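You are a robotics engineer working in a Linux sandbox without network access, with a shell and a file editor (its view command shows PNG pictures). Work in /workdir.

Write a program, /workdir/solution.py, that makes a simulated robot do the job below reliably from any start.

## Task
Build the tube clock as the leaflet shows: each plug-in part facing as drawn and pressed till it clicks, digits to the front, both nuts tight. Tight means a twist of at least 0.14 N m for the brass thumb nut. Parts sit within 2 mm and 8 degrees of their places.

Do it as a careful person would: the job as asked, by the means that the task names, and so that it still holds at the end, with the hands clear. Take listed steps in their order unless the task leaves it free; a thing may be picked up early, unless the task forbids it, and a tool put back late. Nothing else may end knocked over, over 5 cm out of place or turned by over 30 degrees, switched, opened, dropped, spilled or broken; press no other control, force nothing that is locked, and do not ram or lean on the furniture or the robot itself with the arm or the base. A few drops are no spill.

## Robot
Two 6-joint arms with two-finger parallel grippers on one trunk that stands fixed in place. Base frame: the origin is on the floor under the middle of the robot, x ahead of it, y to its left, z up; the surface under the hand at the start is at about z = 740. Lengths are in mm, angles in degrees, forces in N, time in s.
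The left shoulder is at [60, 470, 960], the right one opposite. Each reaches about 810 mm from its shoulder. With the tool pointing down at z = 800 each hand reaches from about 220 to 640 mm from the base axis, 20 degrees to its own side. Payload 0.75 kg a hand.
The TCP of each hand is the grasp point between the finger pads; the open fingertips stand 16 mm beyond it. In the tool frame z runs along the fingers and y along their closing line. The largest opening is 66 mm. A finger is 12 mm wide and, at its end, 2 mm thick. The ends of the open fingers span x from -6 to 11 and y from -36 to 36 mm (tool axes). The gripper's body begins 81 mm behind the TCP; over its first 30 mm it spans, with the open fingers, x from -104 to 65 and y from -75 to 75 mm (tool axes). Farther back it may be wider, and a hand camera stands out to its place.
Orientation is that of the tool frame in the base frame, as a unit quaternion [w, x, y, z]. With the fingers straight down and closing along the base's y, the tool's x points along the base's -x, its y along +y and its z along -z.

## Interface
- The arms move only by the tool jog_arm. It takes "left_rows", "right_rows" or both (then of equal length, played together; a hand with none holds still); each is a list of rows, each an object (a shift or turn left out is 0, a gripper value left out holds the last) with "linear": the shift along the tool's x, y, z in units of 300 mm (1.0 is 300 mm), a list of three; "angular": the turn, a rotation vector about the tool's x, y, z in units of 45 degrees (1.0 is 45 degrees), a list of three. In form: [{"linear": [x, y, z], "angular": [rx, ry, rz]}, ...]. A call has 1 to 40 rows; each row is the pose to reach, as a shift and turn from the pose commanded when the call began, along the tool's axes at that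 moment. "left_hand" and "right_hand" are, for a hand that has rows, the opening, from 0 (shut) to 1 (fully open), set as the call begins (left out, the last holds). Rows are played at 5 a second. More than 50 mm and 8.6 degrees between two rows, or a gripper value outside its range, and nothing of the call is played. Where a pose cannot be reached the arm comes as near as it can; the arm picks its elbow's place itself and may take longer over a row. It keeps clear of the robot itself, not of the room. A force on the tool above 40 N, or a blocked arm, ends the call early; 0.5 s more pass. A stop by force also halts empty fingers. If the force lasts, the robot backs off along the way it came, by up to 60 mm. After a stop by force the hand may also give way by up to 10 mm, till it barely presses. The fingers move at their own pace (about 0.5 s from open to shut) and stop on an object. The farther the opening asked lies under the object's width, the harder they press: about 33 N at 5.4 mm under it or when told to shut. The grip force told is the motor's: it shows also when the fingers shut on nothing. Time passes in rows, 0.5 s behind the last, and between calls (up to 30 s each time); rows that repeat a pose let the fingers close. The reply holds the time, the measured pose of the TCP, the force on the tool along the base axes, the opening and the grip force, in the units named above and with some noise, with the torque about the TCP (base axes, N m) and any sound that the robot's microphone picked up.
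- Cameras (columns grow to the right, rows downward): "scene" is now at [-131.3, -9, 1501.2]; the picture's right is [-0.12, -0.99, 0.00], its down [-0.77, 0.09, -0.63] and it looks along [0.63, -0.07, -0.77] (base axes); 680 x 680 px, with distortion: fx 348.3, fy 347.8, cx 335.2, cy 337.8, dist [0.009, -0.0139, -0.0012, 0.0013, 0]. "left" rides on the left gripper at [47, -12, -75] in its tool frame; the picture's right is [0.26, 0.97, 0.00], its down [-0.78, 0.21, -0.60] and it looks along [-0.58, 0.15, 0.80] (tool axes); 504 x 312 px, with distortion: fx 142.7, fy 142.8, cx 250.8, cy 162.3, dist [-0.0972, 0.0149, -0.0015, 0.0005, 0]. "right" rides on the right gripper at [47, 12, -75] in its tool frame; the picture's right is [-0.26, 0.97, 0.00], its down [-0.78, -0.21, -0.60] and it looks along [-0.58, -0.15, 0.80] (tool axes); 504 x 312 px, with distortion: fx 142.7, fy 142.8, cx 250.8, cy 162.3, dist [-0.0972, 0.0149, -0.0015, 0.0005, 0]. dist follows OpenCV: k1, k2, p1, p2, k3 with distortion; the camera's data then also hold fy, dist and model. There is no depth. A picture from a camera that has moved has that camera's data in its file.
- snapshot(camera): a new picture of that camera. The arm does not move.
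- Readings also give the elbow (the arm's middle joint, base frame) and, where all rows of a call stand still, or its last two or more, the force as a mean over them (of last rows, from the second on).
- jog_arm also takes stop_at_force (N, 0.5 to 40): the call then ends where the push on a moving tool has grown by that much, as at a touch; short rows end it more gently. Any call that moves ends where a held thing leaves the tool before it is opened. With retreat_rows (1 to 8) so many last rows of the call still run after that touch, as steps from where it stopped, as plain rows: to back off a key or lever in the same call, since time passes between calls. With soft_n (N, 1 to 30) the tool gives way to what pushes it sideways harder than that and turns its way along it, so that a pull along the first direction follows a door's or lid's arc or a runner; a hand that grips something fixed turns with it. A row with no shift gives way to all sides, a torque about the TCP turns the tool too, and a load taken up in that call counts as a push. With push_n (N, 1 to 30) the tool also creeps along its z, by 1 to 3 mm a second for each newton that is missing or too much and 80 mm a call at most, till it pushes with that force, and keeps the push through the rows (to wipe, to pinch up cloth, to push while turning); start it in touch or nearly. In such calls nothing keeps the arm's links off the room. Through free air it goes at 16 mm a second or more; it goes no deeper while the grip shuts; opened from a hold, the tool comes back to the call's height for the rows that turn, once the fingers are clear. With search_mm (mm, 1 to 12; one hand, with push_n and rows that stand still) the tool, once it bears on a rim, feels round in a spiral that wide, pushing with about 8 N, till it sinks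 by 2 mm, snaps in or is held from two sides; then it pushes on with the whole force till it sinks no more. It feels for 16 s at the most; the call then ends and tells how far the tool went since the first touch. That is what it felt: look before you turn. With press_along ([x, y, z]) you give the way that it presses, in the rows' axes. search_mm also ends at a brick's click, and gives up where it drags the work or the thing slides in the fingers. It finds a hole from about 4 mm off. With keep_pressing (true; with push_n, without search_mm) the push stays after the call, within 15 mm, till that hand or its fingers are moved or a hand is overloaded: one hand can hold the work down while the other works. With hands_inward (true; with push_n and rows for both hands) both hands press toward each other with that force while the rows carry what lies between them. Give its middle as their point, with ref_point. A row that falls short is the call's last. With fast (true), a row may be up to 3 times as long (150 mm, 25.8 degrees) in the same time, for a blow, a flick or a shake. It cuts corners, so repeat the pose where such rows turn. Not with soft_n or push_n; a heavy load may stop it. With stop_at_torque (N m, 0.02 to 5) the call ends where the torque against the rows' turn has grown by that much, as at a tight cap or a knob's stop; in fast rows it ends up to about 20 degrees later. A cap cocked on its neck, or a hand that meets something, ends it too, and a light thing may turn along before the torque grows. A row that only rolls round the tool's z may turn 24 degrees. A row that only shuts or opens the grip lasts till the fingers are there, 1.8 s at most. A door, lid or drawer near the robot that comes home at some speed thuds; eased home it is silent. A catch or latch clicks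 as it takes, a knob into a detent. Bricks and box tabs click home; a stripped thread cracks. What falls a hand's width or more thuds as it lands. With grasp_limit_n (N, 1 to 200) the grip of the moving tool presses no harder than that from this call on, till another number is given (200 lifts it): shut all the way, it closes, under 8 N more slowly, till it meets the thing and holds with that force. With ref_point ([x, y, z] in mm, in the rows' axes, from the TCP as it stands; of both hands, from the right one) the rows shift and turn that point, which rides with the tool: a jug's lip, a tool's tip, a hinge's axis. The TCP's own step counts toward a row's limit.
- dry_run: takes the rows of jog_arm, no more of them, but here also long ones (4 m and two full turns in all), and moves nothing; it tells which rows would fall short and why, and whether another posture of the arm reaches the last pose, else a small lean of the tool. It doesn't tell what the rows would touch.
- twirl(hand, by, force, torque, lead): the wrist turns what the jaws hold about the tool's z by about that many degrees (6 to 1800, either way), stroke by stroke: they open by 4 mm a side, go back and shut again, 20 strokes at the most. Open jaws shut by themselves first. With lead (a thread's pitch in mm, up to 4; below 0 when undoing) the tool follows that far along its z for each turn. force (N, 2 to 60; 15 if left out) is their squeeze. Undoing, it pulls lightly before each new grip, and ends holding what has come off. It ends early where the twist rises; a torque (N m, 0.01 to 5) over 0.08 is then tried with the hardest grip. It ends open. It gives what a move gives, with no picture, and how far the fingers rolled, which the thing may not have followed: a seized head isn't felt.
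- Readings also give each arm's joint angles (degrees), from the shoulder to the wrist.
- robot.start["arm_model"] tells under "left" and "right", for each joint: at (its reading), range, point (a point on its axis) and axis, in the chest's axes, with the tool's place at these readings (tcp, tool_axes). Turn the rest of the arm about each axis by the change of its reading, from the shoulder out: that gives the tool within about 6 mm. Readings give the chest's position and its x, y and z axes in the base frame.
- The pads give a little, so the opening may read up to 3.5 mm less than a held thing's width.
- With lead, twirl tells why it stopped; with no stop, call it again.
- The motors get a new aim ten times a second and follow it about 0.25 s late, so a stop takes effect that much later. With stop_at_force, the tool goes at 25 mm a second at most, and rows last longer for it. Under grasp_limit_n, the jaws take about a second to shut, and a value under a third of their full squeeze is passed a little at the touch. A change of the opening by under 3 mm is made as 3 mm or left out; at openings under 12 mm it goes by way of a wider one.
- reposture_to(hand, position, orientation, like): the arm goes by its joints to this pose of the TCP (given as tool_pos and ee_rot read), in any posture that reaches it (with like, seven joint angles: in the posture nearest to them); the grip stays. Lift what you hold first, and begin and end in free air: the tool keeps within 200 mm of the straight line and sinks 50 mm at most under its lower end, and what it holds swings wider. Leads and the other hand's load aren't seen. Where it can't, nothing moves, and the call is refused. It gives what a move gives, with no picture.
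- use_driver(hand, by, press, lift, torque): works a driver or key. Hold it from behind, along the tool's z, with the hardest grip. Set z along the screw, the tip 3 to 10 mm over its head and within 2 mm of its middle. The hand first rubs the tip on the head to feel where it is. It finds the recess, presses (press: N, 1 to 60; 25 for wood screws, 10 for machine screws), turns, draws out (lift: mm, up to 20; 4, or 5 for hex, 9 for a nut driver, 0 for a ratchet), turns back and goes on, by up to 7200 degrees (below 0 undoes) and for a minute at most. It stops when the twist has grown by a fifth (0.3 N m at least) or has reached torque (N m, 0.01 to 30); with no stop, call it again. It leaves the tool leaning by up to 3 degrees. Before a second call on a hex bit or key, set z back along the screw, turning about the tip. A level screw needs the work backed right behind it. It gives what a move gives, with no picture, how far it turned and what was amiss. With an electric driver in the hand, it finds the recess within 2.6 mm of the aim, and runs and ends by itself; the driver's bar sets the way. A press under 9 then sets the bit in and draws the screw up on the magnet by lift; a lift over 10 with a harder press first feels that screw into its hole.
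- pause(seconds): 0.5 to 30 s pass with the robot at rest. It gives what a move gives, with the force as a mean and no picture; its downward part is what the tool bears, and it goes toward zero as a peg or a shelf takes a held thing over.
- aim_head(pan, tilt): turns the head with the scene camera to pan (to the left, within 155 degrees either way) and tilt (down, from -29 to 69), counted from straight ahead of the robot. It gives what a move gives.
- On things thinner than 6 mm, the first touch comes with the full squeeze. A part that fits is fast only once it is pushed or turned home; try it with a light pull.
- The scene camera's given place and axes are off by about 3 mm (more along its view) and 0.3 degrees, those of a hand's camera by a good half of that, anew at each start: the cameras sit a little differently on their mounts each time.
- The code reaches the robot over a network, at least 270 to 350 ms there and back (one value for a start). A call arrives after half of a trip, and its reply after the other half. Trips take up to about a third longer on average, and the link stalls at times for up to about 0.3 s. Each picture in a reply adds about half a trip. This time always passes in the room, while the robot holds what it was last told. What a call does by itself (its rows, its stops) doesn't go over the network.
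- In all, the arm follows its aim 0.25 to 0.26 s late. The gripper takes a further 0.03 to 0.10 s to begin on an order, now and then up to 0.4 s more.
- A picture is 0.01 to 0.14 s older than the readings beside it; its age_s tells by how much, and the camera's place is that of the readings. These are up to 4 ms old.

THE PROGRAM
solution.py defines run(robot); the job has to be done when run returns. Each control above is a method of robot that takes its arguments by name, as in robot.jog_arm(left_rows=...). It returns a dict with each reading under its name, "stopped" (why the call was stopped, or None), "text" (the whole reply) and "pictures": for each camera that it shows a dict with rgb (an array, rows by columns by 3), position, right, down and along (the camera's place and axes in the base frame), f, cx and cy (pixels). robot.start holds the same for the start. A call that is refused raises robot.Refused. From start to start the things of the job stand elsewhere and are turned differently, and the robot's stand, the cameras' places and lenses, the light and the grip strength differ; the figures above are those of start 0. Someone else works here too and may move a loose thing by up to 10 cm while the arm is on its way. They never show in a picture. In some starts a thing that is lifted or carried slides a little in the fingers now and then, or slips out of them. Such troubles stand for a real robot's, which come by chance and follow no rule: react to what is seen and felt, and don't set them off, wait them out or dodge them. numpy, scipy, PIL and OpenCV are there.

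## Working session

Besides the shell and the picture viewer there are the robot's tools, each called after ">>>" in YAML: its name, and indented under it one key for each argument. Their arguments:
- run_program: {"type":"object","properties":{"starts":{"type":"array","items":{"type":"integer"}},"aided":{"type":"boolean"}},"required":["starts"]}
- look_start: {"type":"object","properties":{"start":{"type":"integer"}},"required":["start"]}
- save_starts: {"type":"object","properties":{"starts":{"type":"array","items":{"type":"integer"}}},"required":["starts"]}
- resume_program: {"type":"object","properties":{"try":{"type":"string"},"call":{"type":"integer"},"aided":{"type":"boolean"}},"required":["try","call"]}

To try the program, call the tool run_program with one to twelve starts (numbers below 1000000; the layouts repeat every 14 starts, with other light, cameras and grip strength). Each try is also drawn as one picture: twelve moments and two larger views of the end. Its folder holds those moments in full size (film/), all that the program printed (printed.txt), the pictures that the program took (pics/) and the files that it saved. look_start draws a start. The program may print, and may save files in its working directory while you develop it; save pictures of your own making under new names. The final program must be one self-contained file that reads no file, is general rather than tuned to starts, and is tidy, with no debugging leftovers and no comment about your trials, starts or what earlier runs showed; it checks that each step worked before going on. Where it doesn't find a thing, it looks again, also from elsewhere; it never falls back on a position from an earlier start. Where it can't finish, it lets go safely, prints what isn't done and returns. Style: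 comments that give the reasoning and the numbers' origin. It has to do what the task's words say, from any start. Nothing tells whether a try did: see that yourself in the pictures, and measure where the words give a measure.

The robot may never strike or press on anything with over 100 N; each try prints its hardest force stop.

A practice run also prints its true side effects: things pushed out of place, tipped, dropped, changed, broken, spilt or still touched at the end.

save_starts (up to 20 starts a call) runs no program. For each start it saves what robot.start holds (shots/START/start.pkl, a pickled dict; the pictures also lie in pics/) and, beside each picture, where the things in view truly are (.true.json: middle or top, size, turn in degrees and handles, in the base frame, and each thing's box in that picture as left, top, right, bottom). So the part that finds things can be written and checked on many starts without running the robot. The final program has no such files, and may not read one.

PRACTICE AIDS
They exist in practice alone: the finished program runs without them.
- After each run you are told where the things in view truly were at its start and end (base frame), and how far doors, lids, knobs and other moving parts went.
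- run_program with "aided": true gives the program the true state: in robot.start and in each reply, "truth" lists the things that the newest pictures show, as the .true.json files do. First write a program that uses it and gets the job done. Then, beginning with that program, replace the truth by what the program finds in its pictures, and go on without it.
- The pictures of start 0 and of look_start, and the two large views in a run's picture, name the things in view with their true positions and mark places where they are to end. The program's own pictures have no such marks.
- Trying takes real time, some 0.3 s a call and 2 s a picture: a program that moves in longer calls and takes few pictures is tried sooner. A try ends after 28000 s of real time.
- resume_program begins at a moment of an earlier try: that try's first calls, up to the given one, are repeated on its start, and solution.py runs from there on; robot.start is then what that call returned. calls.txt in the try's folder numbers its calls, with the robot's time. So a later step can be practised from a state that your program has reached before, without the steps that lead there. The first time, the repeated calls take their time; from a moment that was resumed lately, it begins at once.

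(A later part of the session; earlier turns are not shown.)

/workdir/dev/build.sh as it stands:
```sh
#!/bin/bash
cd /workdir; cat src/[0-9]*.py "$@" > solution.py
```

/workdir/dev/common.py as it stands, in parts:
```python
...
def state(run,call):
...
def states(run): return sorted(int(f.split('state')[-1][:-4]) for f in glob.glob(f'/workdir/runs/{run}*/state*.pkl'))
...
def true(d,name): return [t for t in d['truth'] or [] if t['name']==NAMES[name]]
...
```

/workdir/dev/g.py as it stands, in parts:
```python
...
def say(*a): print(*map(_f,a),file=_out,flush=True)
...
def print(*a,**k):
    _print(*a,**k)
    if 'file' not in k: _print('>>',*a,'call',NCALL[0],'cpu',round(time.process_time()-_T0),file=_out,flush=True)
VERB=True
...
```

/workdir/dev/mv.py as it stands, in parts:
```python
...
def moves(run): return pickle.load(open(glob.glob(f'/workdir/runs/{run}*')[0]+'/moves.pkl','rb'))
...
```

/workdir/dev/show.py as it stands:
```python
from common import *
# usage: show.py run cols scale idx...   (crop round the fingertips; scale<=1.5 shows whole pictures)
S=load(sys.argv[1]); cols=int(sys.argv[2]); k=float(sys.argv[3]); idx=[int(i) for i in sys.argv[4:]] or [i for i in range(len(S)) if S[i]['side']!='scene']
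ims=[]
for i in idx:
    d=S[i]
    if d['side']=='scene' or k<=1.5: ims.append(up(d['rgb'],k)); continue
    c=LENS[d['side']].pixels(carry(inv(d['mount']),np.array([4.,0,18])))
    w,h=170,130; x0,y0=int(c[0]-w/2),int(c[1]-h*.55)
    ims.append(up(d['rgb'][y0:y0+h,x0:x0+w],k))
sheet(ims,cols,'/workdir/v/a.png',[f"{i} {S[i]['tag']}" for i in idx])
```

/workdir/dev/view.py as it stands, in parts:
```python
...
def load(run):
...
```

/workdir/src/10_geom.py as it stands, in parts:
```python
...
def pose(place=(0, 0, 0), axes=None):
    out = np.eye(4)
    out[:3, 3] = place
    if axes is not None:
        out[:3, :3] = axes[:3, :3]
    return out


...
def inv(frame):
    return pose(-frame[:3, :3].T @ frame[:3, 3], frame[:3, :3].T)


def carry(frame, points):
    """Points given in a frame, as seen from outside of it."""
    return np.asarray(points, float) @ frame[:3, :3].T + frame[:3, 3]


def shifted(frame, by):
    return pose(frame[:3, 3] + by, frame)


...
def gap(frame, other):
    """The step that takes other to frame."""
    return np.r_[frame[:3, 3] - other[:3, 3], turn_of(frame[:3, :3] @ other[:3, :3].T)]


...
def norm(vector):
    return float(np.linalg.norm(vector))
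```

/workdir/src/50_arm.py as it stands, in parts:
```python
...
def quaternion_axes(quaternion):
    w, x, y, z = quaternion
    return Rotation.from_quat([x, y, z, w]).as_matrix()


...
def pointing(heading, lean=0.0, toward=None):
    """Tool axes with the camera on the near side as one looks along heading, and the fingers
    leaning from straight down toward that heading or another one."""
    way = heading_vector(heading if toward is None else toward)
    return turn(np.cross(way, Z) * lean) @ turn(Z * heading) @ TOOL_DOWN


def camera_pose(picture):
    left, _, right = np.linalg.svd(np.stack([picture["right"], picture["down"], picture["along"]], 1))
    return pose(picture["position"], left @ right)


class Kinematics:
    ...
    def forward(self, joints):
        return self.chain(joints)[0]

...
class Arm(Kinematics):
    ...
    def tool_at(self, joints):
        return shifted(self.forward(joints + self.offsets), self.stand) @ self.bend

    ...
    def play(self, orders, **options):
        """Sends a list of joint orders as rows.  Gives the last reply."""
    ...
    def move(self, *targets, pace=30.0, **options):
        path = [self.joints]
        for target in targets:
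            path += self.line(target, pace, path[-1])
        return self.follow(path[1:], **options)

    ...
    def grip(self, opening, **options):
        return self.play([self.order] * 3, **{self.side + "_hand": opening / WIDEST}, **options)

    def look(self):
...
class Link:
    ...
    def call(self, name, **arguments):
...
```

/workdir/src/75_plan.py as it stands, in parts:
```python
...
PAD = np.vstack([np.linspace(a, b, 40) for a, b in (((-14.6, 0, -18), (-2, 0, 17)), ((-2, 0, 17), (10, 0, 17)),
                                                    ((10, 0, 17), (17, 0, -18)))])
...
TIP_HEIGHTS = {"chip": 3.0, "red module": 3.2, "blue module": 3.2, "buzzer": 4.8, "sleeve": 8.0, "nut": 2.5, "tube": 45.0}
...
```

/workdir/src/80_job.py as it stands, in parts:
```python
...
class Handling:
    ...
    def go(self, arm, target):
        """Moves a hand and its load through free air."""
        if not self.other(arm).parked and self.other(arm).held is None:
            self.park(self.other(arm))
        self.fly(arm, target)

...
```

```bash
cd /workdir/dev; cat > gr.py <<'EOF'
from common import *
for s in (1,3,6,7,8,9):
    run=f'033_start{s}'; S=load(run); M=pickle.load(open(f'/workdir/runs/{run}/moves.pkl','rb')); J=state(run,states(run)[2]); A={a.side:a for a in J.arms}
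    for i,d in enumerate(S):
        if d['tag']!='see_gripped' or d['held'][0] in('base','tube','plate') or d['call']<states(run)[2]: continue
        a=A[d['side']]; m=[m for m in M if m[1]==d['call']-2]
        T=a.tool_at(d['joints']); F=T@d['held'][1]
        t=min(true(d,d['held'][0]),key=lambda t:norm(F[:2,3]-t['centre'][:2]),default=None)
        if m and (s==7 or (t and t['foot_top_z'][0]>740.6) or abs(gap(T,a.tool_at(m[0][2]))[2])>.7): print(s,i,d['held'][0],'moved in grip',gap(T,a.tool_at(m[0][2]))[:3],'short',m[0][3],'true foot',t and t['foot_top_z'][0],t and t.get('tilt'),'tip %.1f'%carry(inv(d['held'][1]),PAD)[:,2].min())
EOF
timeout 300 python gr.py; python show.py 033_start7 4 2.2 40 41 43 44
```

```text
1 25 chip moved in grip [ 1.1  -0.33  1.26] short [-0.03 -0.02 -0.12  0.06 -0.15 -0.1 ] true foot 741.0 0 tip 3.2
1 33 red module moved in grip [ 0.16 -2.77 -2.03] short [ 0.04 -0.39  0.72  0.11 -0.48 -0.04] true foot 740.0 0 tip 0.8
3 25 chip moved in grip [ 1.92 -0.42  0.64] short [ 0.   -0.16 -0.23 -0.01  0.03 -0.  ] true foot 741.0 0 tip 1.0
3 63 sleeve moved in grip [ 0.53 -1.6   0.45] short [-0.1  -0.06  0.08  0.13  0.04  0.08] true foot 741.0 0 tip 8.6
3 70 sleeve moved in grip [-0.78 -0.79 -0.75] short [-0.02  0.15 -0.13 -0.03  0.38  0.33] true foot 740.0 0 tip 8.7
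7 25 chip moved in grip [ 1.39 -0.11  0.39] short [-0.07 -0.16  0.22  0.01  0.13 -0.1 ] true foot 740.0 0 tip 2.7
7 33 red module moved in grip [ 0.37  1.15 -0.2 ] short [-0.16 -0.08  0.03  0.27 -0.06 -0.43] true foot 740.0 0 tip 2.7
7 41 blue module moved in grip [1.51 0.33 2.57] short [-0.01 -0.27  0.16 -0.09  0.13  0.13] true foot 743.0 0 tip 4.2
7 59 blue module moved in grip [-0.23 -1.01 -0.59] short [-0.   -0.1  -0.04  0.05  0.25  0.04] true foot 740.0 0 tip 1.9
7 77 blue module moved in grip [ 0.67 -0.34 -0.22] short [-0.04  0.09  0.32  0.02 -0.34 -0.23] true foot 740.0 0 tip 5.9
7 85 buzzer moved in grip [ 0.24  0.51 -1.46] short [ 0.02 -0.05 -0.01  0.03  0.15 -0.24] true foot 740.0 0 tip 1.5
7 88 buzzer moved in grip [ 0.98 -0.07 -0.05] short [-0.12 -0.03  0.16  0.07 -0.07 -0.41] true foot 740.0 0 tip 5.3
7 98 sleeve moved in grip [ 1.47 -0.08  0.52] short [ 0.02 -0.16  0.19  0.11 -0.03  0.06] true foot 740.0 0 tip 8.1
7 105 sleeve moved in grip [ 0.01 -0.85 -1.21] short [ 0.03 -0.16  0.26  0.37  0.2  -0.46] true foot 740.0 0 tip 2.5
7 108 sleeve moved in grip [ 0.09 -0.85  0.19] short [-0.    0.05 -0.18 -0.04  0.34  0.09] true foot 740.0 0 tip 7.9
8 47 blue module moved in grip [ 1.63 -0.52 -0.25] short [ 0.02 -0.09 -0.    0.29 -0.05 -0.15] true foot 741.0 0 tip 1.4
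8 50 blue module moved in grip [0.42 0.33 0.76] short [ 0.09  0.12 -0.11 -0.22  0.06  0.18] true foot 740.0 0 tip 3.9
8 73 sleeve moved in grip [-0.11 -1.07  1.35] short [ 0.   -0.3   0.2  -0.09  0.01  0.02] true foot 741.0 0 tip 1.3
8 94 nut moved in grip [ 0.64 -1.16 -0.75] short [-0.02 -0.06  0.08  0.36  0.1  -0.3 ] true foot 740.0 0 tip 2.5
9 43 chip moved in grip [0.88 0.01 0.91] short [ 0.05  0.11  0.36  0.15 -0.37  0.08] true foot 740.0 0 tip 6.5
9 79 sleeve moved in grip [-1.37  0.94  1.45] short [-0.01 -0.06  0.29 -0.03 -0.2   0.06] true foot 740.0 1 tip 10.1
```

View /workdir/v/a.png

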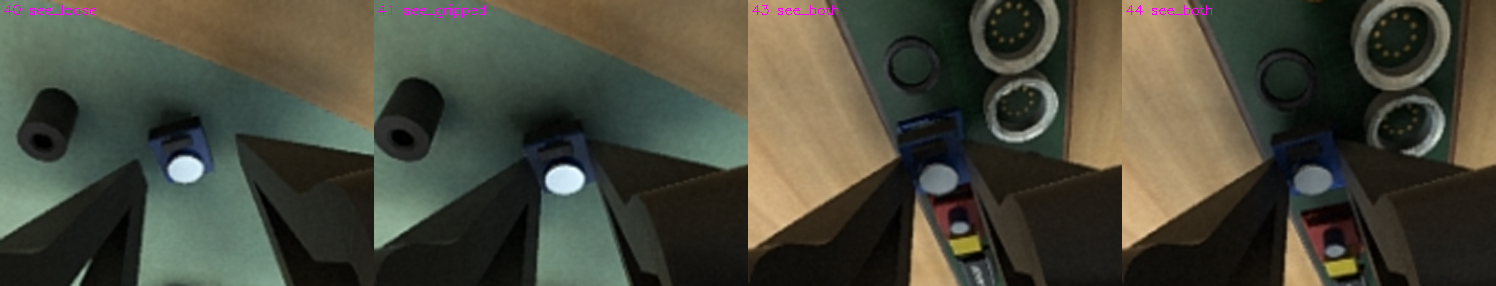

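```bash
cd /workdir/dev; cat > gr2.py <<'EOF'
from common import *
import collections
R=collections.defaultdict(list)
for s in (1,3,6,7,8,9):
    run=f'033_start{s}'; S=load(run); M=pickle.load(open(f'/workdir/runs/{run}/moves.pkl','rb')); J=state(run,states(run)[2]); A={a.side:a for a in J.arms}
    for i,d in enumerate(S):
        if d['side']=='scene': continue
        a=A[d['side']]; m=[m for m in M if m[1]==d['call']-(2 if d['tag']=='see_gripped' else 1)]
        if m: R[d['tag']+(' '+str(d['held'][0] in TIP_HEIGHTS and d['held'][0]!='tube') if d['tag']=='see_gripped' else '')].append(np.r_[gap(a.tool_at(d['joints']),a.tool_at(m[0][2]))[:3],10*(d['joints']-m[0][2])])
for k,v in R.items(): v=np.array(v); print(k,len(v),'mean',v.mean(0),'rms',np.sqrt((v**2).mean(0)))
EOF
timeout 300 python gr2.py; sed -n 170,182p /workdir/runs/033_start7/calls.txt | cut -c1-200
```

```text
learn_arm 102 mean [ 0.15 -0.08 -0.02 -0.39  0.03 -0.06  0.07 -0.16 -0.41] rms [1.   0.78 0.41 0.98 1.91 3.41 1.31 1.9  1.62]
see_loose 192 mean [ 0.24 -0.08 -0.06 -0.33  0.46 -0.77  0.33  0.09 -0.47] rms [0.84 0.71 0.38 0.74 1.94 3.72 1.04 2.   1.07]
place_base 6 mean [-0.14 -0.11 -0.02 -0.11  1.26 -2.49 -0.03  1.16 -0.26] rms [0.62 0.85 0.2  0.56 2.88 5.77 0.81 3.04 0.53]
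see_gripped True 54 mean [ 0.51  0.01  0.14 -0.4   0.42 -1.18  0.69  0.16 -1.11] rms [1.11 0.91 0.72 0.82 2.33 5.13 2.27 3.62 2.39]
see_both 196 mean [ 0.46 -0.17 -0.02 -0.5   0.11 -0.13 -0.02 -0.28 -0.45] rms [1.18 0.85 0.31 1.21 1.71 3.39 1.11 2.07 1.43]
see_mounted 59 mean [ 0.26 -0.17 -0.02 -0.45  0.22 -0.34 -0.    0.12 -0.45] rms [1.12 0.8  0.26 1.14 1.52 2.84 1.06 1.82 1.3 ]
see_gripped False 30 mean [ 0.05 -0.17  0.12 -0.12  0.29 -0.77  0.13  0.48 -0.12] rms [0.71 0.7  0.51 0.71 1.21 2.62 1.42 1.71 2.12]
grip_nut 73 mean [ 0.19  0.43 -0.04 -0.22  0.3  -0.47  0.47 -0.19 -0.54] rms [1.34 1.6  0.19 1.5  2.2  4.   1.62 2.1  1.96]
tighten 9 mean [ 0.46 -0.25 -0.04 -1.2   0.83 -1.2   0.5   0.51 -1.82] rms [1.49 0.94 0.45 2.08 1.76 2.33 5.07 1.44 6.1 ]
face_tube 78 mean [ 0.35 -0.08  0.04  0.11  0.36 -0.81  0.02  0.33  0.22] rms [0.48 0.31 0.32 0.62 0.67 1.13 1.98 0.79 1.99]
170 444.1 s jog_arm
171 446.9 s jog_arm
172 448.8 s jog_arm
173 450.6 s jog_arm
174 452.2 s jog_arm
175 453.9 s jog_arm
176 455.5 s jog_arm
177 455.8 s snapshot
178 458.3 s jog_arm
179 460.1 s jog_arm
180 463.6 s jog_arm
181 465.4 s jog_arm
182 465.8 s snapshot
```

```bash
cd /workdir; ls runs/033_start7/*.pkl | tr '\n' ' '; head -c 700 runs/033_start7/pics/$(ls runs/033_start7/pics | grep json | grep -v true | sed -n 30p); cat > dev/x.py <<'EOF'
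RESUME=('033_start7',163); VERB=False
def main(job):
    arm=job.arms[1]; rng=np.random.default_rng(1)
    T=pose((450,-150,800),pointing(35,10)); job.go(arm,T)
    for k in range(14):
        tgt=shifted(T,rng.normal(size=3)*(6 if k%2 else 2))
        arm.move(tgt,pace=6); t0=arm.tool; j0=arm.joints.copy(); out=[]
        arm.look(); out.append(gap(arm.tool,t0)[:3])
        for s in (0.5,2):
            job.link.call('pause',seconds=s); out.append(gap(arm.tool,t0)[:3])
        arm.look(); out.append(gap(arm.tool,t0)[:3])
        arm.grip(20 if k%2 else 40); out.append(gap(arm.tool,t0)[:3])
        say('miss',gap(t0,tgt)[:3],'then',*out,'dj',10*(arm.joints-j0))
EOF
dev/build.sh dev/g.py dev/x.py
```

```text
runs/033_start7/lenses.pkl runs/033_start7/log.pkl runs/033_start7/moves.pkl runs/033_start7/state0.pkl runs/033_start7/state114.pkl runs/033_start7/state163.pkl runs/033_start7/state18.pkl runs/033_start7/state249.pkl runs/033_start7/state266.pkl runs/033_start7/state352.pkl runs/033_start7/state368.pkl runs/033_start7/state405.pkl runs/033_start7/state414.pkl runs/033_start7/state491.pkl runs/033_start7/state521.pkl runs/033_start7/state582.pkl runs/033_start7/state652.pkl runs/033_start7/state67.pkl {"position": [334.9, 45.3, 900.7], "right": [0.9591, -0.2686, -0.0891], "down": [-0.2368, -0.9342, 0.2669], "along": [-0.155, -0.2348, -0.9596], "f": 142.7, "cx": 250.8, "cy": 162.3, "fy": 142.8, "dist": [-0.0972, 0.0149, -0.0015, 0.0005, 0], "model": "radial", "age_s": 0.035}
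```

>>> resume_program:
  try: "033_start7"
  call: 163
  aided: true

```text
start 7: the program ran to its end; ended at 557 s after 85 calls; force stops 0; side effects: none; picture: runs/034_start7/film.png
truly, at the start (base frame, mm): clock base middle [349.0, -84.0, 764.0], turned 102.0 degrees; gold cover plate middle [659.0, 88.0, 753.0], turned -99.0 degrees; black sleeve middle [519.0, -86.0, 749.0], turned -143.0 degrees; black sleeve middle [679.0, -136.0, 749.0], turned 83.0 degrees; controller chip middle [676.0, -337.0, 744.0], turned 146.0 degrees; red power module middle [494.0, -353.0, 748.0], turned 171.0 degrees; blue timer module middle [519.0, -42.0, 746.0], turned -141.0 degrees; brass thumb nut middle [629.0, -144.0, 746.0], turned -69.0 degrees; digit tube middle [494.0, 302.0, 778.0], turned -73.0 degrees; digit tube middle [502.0, 256.0, 778.0], turned -95.0 degrees; digit tube middle [509.0, 211.0, 778.0], turned -56.0 degrees; digit tube middle [545.0, 310.0, 778.0], turned -86.0 degrees; digit tube middle [553.0, 265.0, 778.0], turned -69.0 degrees; digit tube middle [560.0, 219.0, 778.0], turned -109.0 degrees; tube rack middle [527.0, 260.0, 748.0], turned -81.0 degrees; cover rest middle [659.0, 88.0, 746.0], turned -101.0 degrees
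truly, at the end (base frame, mm): clock base middle [304.0, -24.0, 764.0], turned -90.0 degrees; gold cover plate middle [659.0, 88.0, 753.0], turned -99.0 degrees; black sleeve middle [519.0, -86.0, 749.0], turned -143.0 degrees; controller chip middle [321.0, 31.0, 762.0], turned -90.0 degrees; red power module middle [321.0, -22.0, 766.0], turned -90.0 degrees; blue timer module middle [519.0, -42.0, 746.0], turned -141.0 degrees; brass thumb nut middle [629.0, -144.0, 746.0], turned -69.0 degrees; digit tube middle [494.0, 302.0, 778.0], turned -73.0 degrees; digit tube middle [502.0, 256.0, 778.0], turned -95.0 degrees; digit tube middle [509.0, 211.0, 778.0], turned -56.0 degrees; digit tube middle [545.0, 310.0, 778.0], turned -86.0 degrees; digit tube middle [553.0, 265.0, 778.0], turned -69.0 degrees; digit tube middle [560.0, 219.0, 778.0], turned -109.0 degrees; key switch middle [533.0, -401.0, 748.0], turned -81.0 degrees; key switch middle [595.0, -401.0, 748.0], turned -100.0 degrees; key switch middle [533.0, -453.0, 748.0], turned -97.0 degrees
```

```bash
cd /workdir; cat runs/034_start7/out.txt
```

```text
miss [-0.3 3.2 0.7] then [0.7 -0.4 -0.6] [0.1 0.1 0.1] [0.2 0.2 0.4] [0.8 -0.3 -0.3] [0.4 0.4 0.5] dj [0.1 -0.6 0.4 -0.2 -1.9 0.1]
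miss [0.8 2.1 0.5] then [0.6 -0.8 -0.4] [0.0 0.0 0.3] [0.1 0.0 0.3] [0.9 -0.7 -0.2] [-0.2 -1.0 0.4] dj [-0.7 -0.2 -0.9 -0.1 4.1 -0.2]
miss [-0.7 -0.1 -1.5] then [0.4 -0.5 -0.3] [0.0 0.0 0.1] [0.1 0.0 0.4] [0.6 -0.5 0.1] [0.5 0.1 0.7] dj [0.0 -0.5 -0.4 -1.0 -0.1 4.0]
miss [-1.0 0.1 -0.6] then [0.5 -0.5 -0.3] [0.1 -0.0 0.1] [0.2 0.0 0.4] [0.7 -0.4 0.0] [0.6 0.2 0.5] dj [-0.1 -0.4 -0.3 -0.4 -0.9 3.8]
miss [-0.6 0.9 0.2] then [0.5 -0.6 -0.2] [0.1 0.1 0.2] [0.3 0.2 0.4] [0.8 -0.5 0.1] [1.2 -0.5 0.7] dj [0.1 -0.4 -0.6 -5.1 -0.2 2.7]
miss [-0.0 -1.0 -1.2] then [0.3 -0.4 -0.5] [0.0 0.0 0.1] [0.1 -0.0 0.3] [0.4 -0.5 -0.2] [0.1 -0.0 0.4] dj [-0.1 -0.6 0.1 -0.0 0.1 -0.0]
miss [0.5 -0.9 0.3] then [-0.3 -0.8 -0.4] [-0.2 -0.1 0.1] [-0.1 -0.0 0.4] [0.4 -0.4 -0.0] [-0.1 -0.2 0.5] dj [0.1 -0.6 -0.2 -0.7 1.4 -2.0]
miss [-0.3 -2.2 -1.2] then [0.6 -0.3 -0.2] [0.1 0.1 0.2] [0.3 0.1 0.5] [0.8 -0.2 0.4] [0.3 0.1 0.8] dj [-0.2 -1.0 0.1 0.3 -0.3 -0.2]
miss [0.5 0.4 1.6] then [0.6 -0.7 -0.5] [-0.0 0.1 0.1] [0.0 0.1 0.2] [0.6 -0.6 -0.3] [-0.6 -0.8 -0.0] dj [-0.1 0.1 -0.7 -0.4 4.1 0.8]
miss [-3.0 -0.9 -2.1] then [0.4 -0.3 -0.3] [0.2 0.2 0.3] [0.7 0.4 0.7] [0.9 0.1 0.4] [0.9 0.6 1.0] dj [-0.2 -0.4 -1.3 -0.0 -0.5 -0.1]
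miss [-0.4 -0.1 -0.4] then [0.6 -0.7 -0.3] [0.1 0.0 0.3] [0.5 0.2 0.6] [0.9 -0.4 0.3] [1.1 0.6 0.8] dj [-0.1 -0.3 -0.9 -0.6 -1.7 0.2]
miss [-0.5 -0.2 -0.3] then [0.5 -0.5 -0.3] [0.2 0.1 0.2] [0.5 0.3 0.5] [1.0 -0.2 0.2] [1.4 0.1 0.7] dj [-1.1 -0.4 -0.5 0.7 -2.3 -1.2]
miss [1.4 -1.2 -0.3] then [-0.0 -0.9 -0.4] [-0.7 -0.4 0.0] [-0.6 -0.3 0.3] [0.0 -0.5 0.0] [-0.5 -0.1 0.5] dj [0.5 -0.7 -0.1 -0.4 2.1 0.4]
miss [1.3 2.6 0.7] then [0.5 -0.4 -0.1] [-0.1 -0.1 -0.0] [-0.3 -0.3 -0.0] [0.2 -0.8 -0.3] [-1.0 -1.0 -0.2] dj [-0.0 -0.7 1.4 -0.4 1.8 -0.3]
```

```bash
cd /workdir; cat > dev/x.py <<'EOF'
RESUME=('033_start7',163); VERB=False
def main(job):
    arm=job.arms[1]; rng=np.random.default_rng(1); rb=job.link.robot
    for k in range(10):
        T=pose((350+25*k,-150-20*k,800),pointing(35-25*(k%4),5*(k%3)))
        job.go(arm,T); arm.move(shifted(T,rng.normal(size=3)*3),pace=6)
        r=job.link.call('pause',seconds=.5); told=pose(r['right_tool_pos'],quaternion_axes(r['right_ee_rot'])); fw=arm.forward(arm.joints)
        raw=np.delete(r['right_joint angles'],2)
        s=rb.snapshot(camera='right'); cam=camera_pose(s['pictures']['right'])
        if k==0: say(list(s))
        say('fw-told',10*gap(fw,told),'raw',10*gap(arm.forward(raw),told)[:3],'mount',10*gap(inv(told)@cam,arm.told_mount))
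        out=[]
        for what in ('z','z','g','g','z'):
            j0=arm.joints.copy()
            if what=='z': arm.play([arm.order]*3)
            else: arm.grip(20 if arm.opening>30 else 40)
            out+=[what,np.round(10*(arm.joints-j0)[3:])]
        say('     ',*out,'lead',10*(arm.order-arm.joints-arm.sag))
EOF
dev/build.sh dev/g.py dev/x.py
```

```text
(no output)
```

>>> resume_program:
  try: "033_start7"
  call: 163

```text
start 7: the program ran to its end; ended at 572 s after 90 calls; force stops 0; side effects: none; picture: runs/035_start7/film.png
truly, at the start (base frame, mm): clock base middle [349.0, -84.0, 764.0], turned 102.0 degrees; gold cover plate middle [659.0, 88.0, 753.0], turned -99.0 degrees; black sleeve middle [519.0, -86.0, 749.0], turned -143.0 degrees; black sleeve middle [679.0, -136.0, 749.0], turned 83.0 degrees; controller chip middle [676.0, -337.0, 744.0], turned 146.0 degrees; red power module middle [494.0, -353.0, 748.0], turned 171.0 degrees; blue timer module middle [519.0, -42.0, 746.0], turned -141.0 degrees; brass thumb nut middle [629.0, -144.0, 746.0], turned -69.0 degrees; digit tube middle [494.0, 302.0, 778.0], turned -73.0 degrees; digit tube middle [502.0, 256.0, 778.0], turned -95.0 degrees; digit tube middle [509.0, 211.0, 778.0], turned -56.0 degrees; digit tube middle [545.0, 310.0, 778.0], turned -86.0 degrees; digit tube middle [553.0, 265.0, 778.0], turned -69.0 degrees; digit tube middle [560.0, 219.0, 778.0], turned -109.0 degrees; tube rack middle [527.0, 260.0, 748.0], turned -81.0 degrees; cover rest middle [659.0, 88.0, 746.0], turned -101.0 degrees
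truly, at the end (base frame, mm): clock base middle [304.0, -24.0, 764.0], turned -90.0 degrees; gold cover plate middle [659.0, 88.0, 753.0], turned -99.0 degrees; black sleeve middle [519.0, -86.0, 749.0], turned -143.0 degrees; black sleeve middle [679.0, -136.0, 749.0], turned 83.0 degrees; controller chip middle [321.0, 31.0, 762.0], turned -90.0 degrees; red power module middle [321.0, -22.0, 766.0], turned -90.0 degrees; blue timer module middle [519.0, -42.0, 746.0], turned -141.0 degrees; brass thumb nut middle [629.0, -144.0, 746.0], turned -69.0 degrees; brass thumb nut middle [606.0, -244.0, 746.0], turned 77.0 degrees; digit tube middle [494.0, 302.0, 778.0], turned -73.0 degrees; digit tube middle [502.0, 256.0, 778.0], turned -95.0 degrees; digit tube middle [509.0, 211.0, 778.0], turned -56.0 degrees; digit tube middle [545.0, 310.0, 778.0], turned -86.0 degrees; digit tube middle [553.0, 265.0, 778.0], turned -69.0 degrees; digit tube middle [560.0, 219.0, 778.0], turned -109.0 degrees; key switch middle [595.0, -401.0, 748.0], turned -100.0 degrees
```

```bash
cd /workdir; cat runs/035_start7/out.txt | sed 's/\.0\b//g'
```

```text
['stopped', 'text', 'taken', 'pictures']
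fw-told [0.5 0.3 -0 -0.5 0.3 0.6] raw [0.1 1.5 -0.7] mount [-2.9 -7.1 3 0.7 -0 -0.9]
      z [-0 -0 -0] z [-0 0 -0] g [-2 -1 1] g [-0 1 -0] z [0 -0 0] lead [-0.6 -0.7 3.1 0.7 -3.3 -0.7]
fw-told [0.2 -0.7 0.2 0.5 0.1 0.4] raw [3.2 -3.5 1.8] mount [0.6 -4.3 2 -0.8 -0.5 -0.3]
      z [-0 -0 -0] z [0 0 0] g [-2 0 1] g [2 -0 -2] z [-0 -0 0] lead [-0.6 1.8 -2.9 0.7 1.1 -1.5]
fw-told [-0.7 -0.3 0.3 0.5 -0.2 0.3] raw [-4.4 2.4 1.4] mount [2.8 -0.1 3.8 -0.7 -0.2 -0.4]
      z [-0 -0 0] z [0 -0 0] g [2 -1 -0] g [-1 3 1] z [0 0 -0] lead [0.5 1.1 0.1 -1.2 0.2 -1.6]
fw-told [-0.5 -0.2 -0.3 0.9 -0.1 -0.4] raw [-3.2 -1.2 -3.9] mount [6.5 2.6 3 -0.9 1.1 0.6]
      z [0 0 0] z [0 0 0] g [-3 -0 1] g [4 -0 -3] z [-0 0 -0] lead [-0.1 -0.3 1 -2.1 0 2.2]
fw-told [-0.8 -0.3 0.2 -0.3 -1 0.1] raw [-2.2 -0.3 1.6] mount [1.1 -5.7 3.3 0.8 -1.1 -0.2]
      z [0 0 0] z [-0 -0 0] g [-2 -1 2] g [6 0 -5] z [1 1 -0] lead [0.4 0.7 -0.5 -3.8 -0.2 3.7]
fw-told [0.1 -0 0.1 0.1 0.5 -0.2] raw [-0.5 -2.2 -1.2] mount [-3 -3.5 4 0.2 0.4 0.1]
      z [-0 -0 -0] z [0 0 -0] g [-1 -2 0] g [1 2 -2] z [0 -0 0] lead [-0.5 -0.7 1 -1.3 -0.2 1.4]
fw-told [-0.5 -0.4 -0.1 0.4 -0.5 0.5] raw [-1.3 -1.1 -0.5] mount [4.4 -0.7 3.3 -0.7 -0.2 -0.8]
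      z [0 -0 -0] z [0 0 0] g [-0 -0 0] g [-0 -0 -0] z [0 0 0] lead [-0.2 -1.4 1.9 0.1 -0.2 -0.8]
fw-told [-1.6 -0.4 0.5 1 -0.5 -0.1] raw [-6.8 1.1 1.3] mount [7.1 1.4 0.3 -1 0.7 0.6]
      z [-0 0 -0] z [-0 0 -0] g [2 2 -2] g [-0 -0 -0] z [0 -0 -0] lead [-0.4 0.3 0.6 -0.2 -0.5 1]
fw-told [-0.3 -0.1 0.2 0.6 0.1 -0] raw [-0.8 -0.1 1.3] mount [2.6 -8.3 5.4 -0.4 -1 0.2]
      z [-0 0 -0] z [-0 0 0] g [2 -0 -2] g [-3 -0 2] z [0 0 0] lead [-0.1 0.3 -1.6 -0.1 1.1 1]
fw-told [0.3 -0.4 -0.1 0.2 0.2 0.7] raw [0.7 -3 -1.5] mount [1 -3.1 1.9 -0 -0.6 -0.9]
      z [-0 -1 0] z [-0 -0 -0] g [-2 3 -0] g [1 -2 -0] z [0 0 0] lead [0.3 -0.3 0.2 -0.4 0.7 1.6]
```

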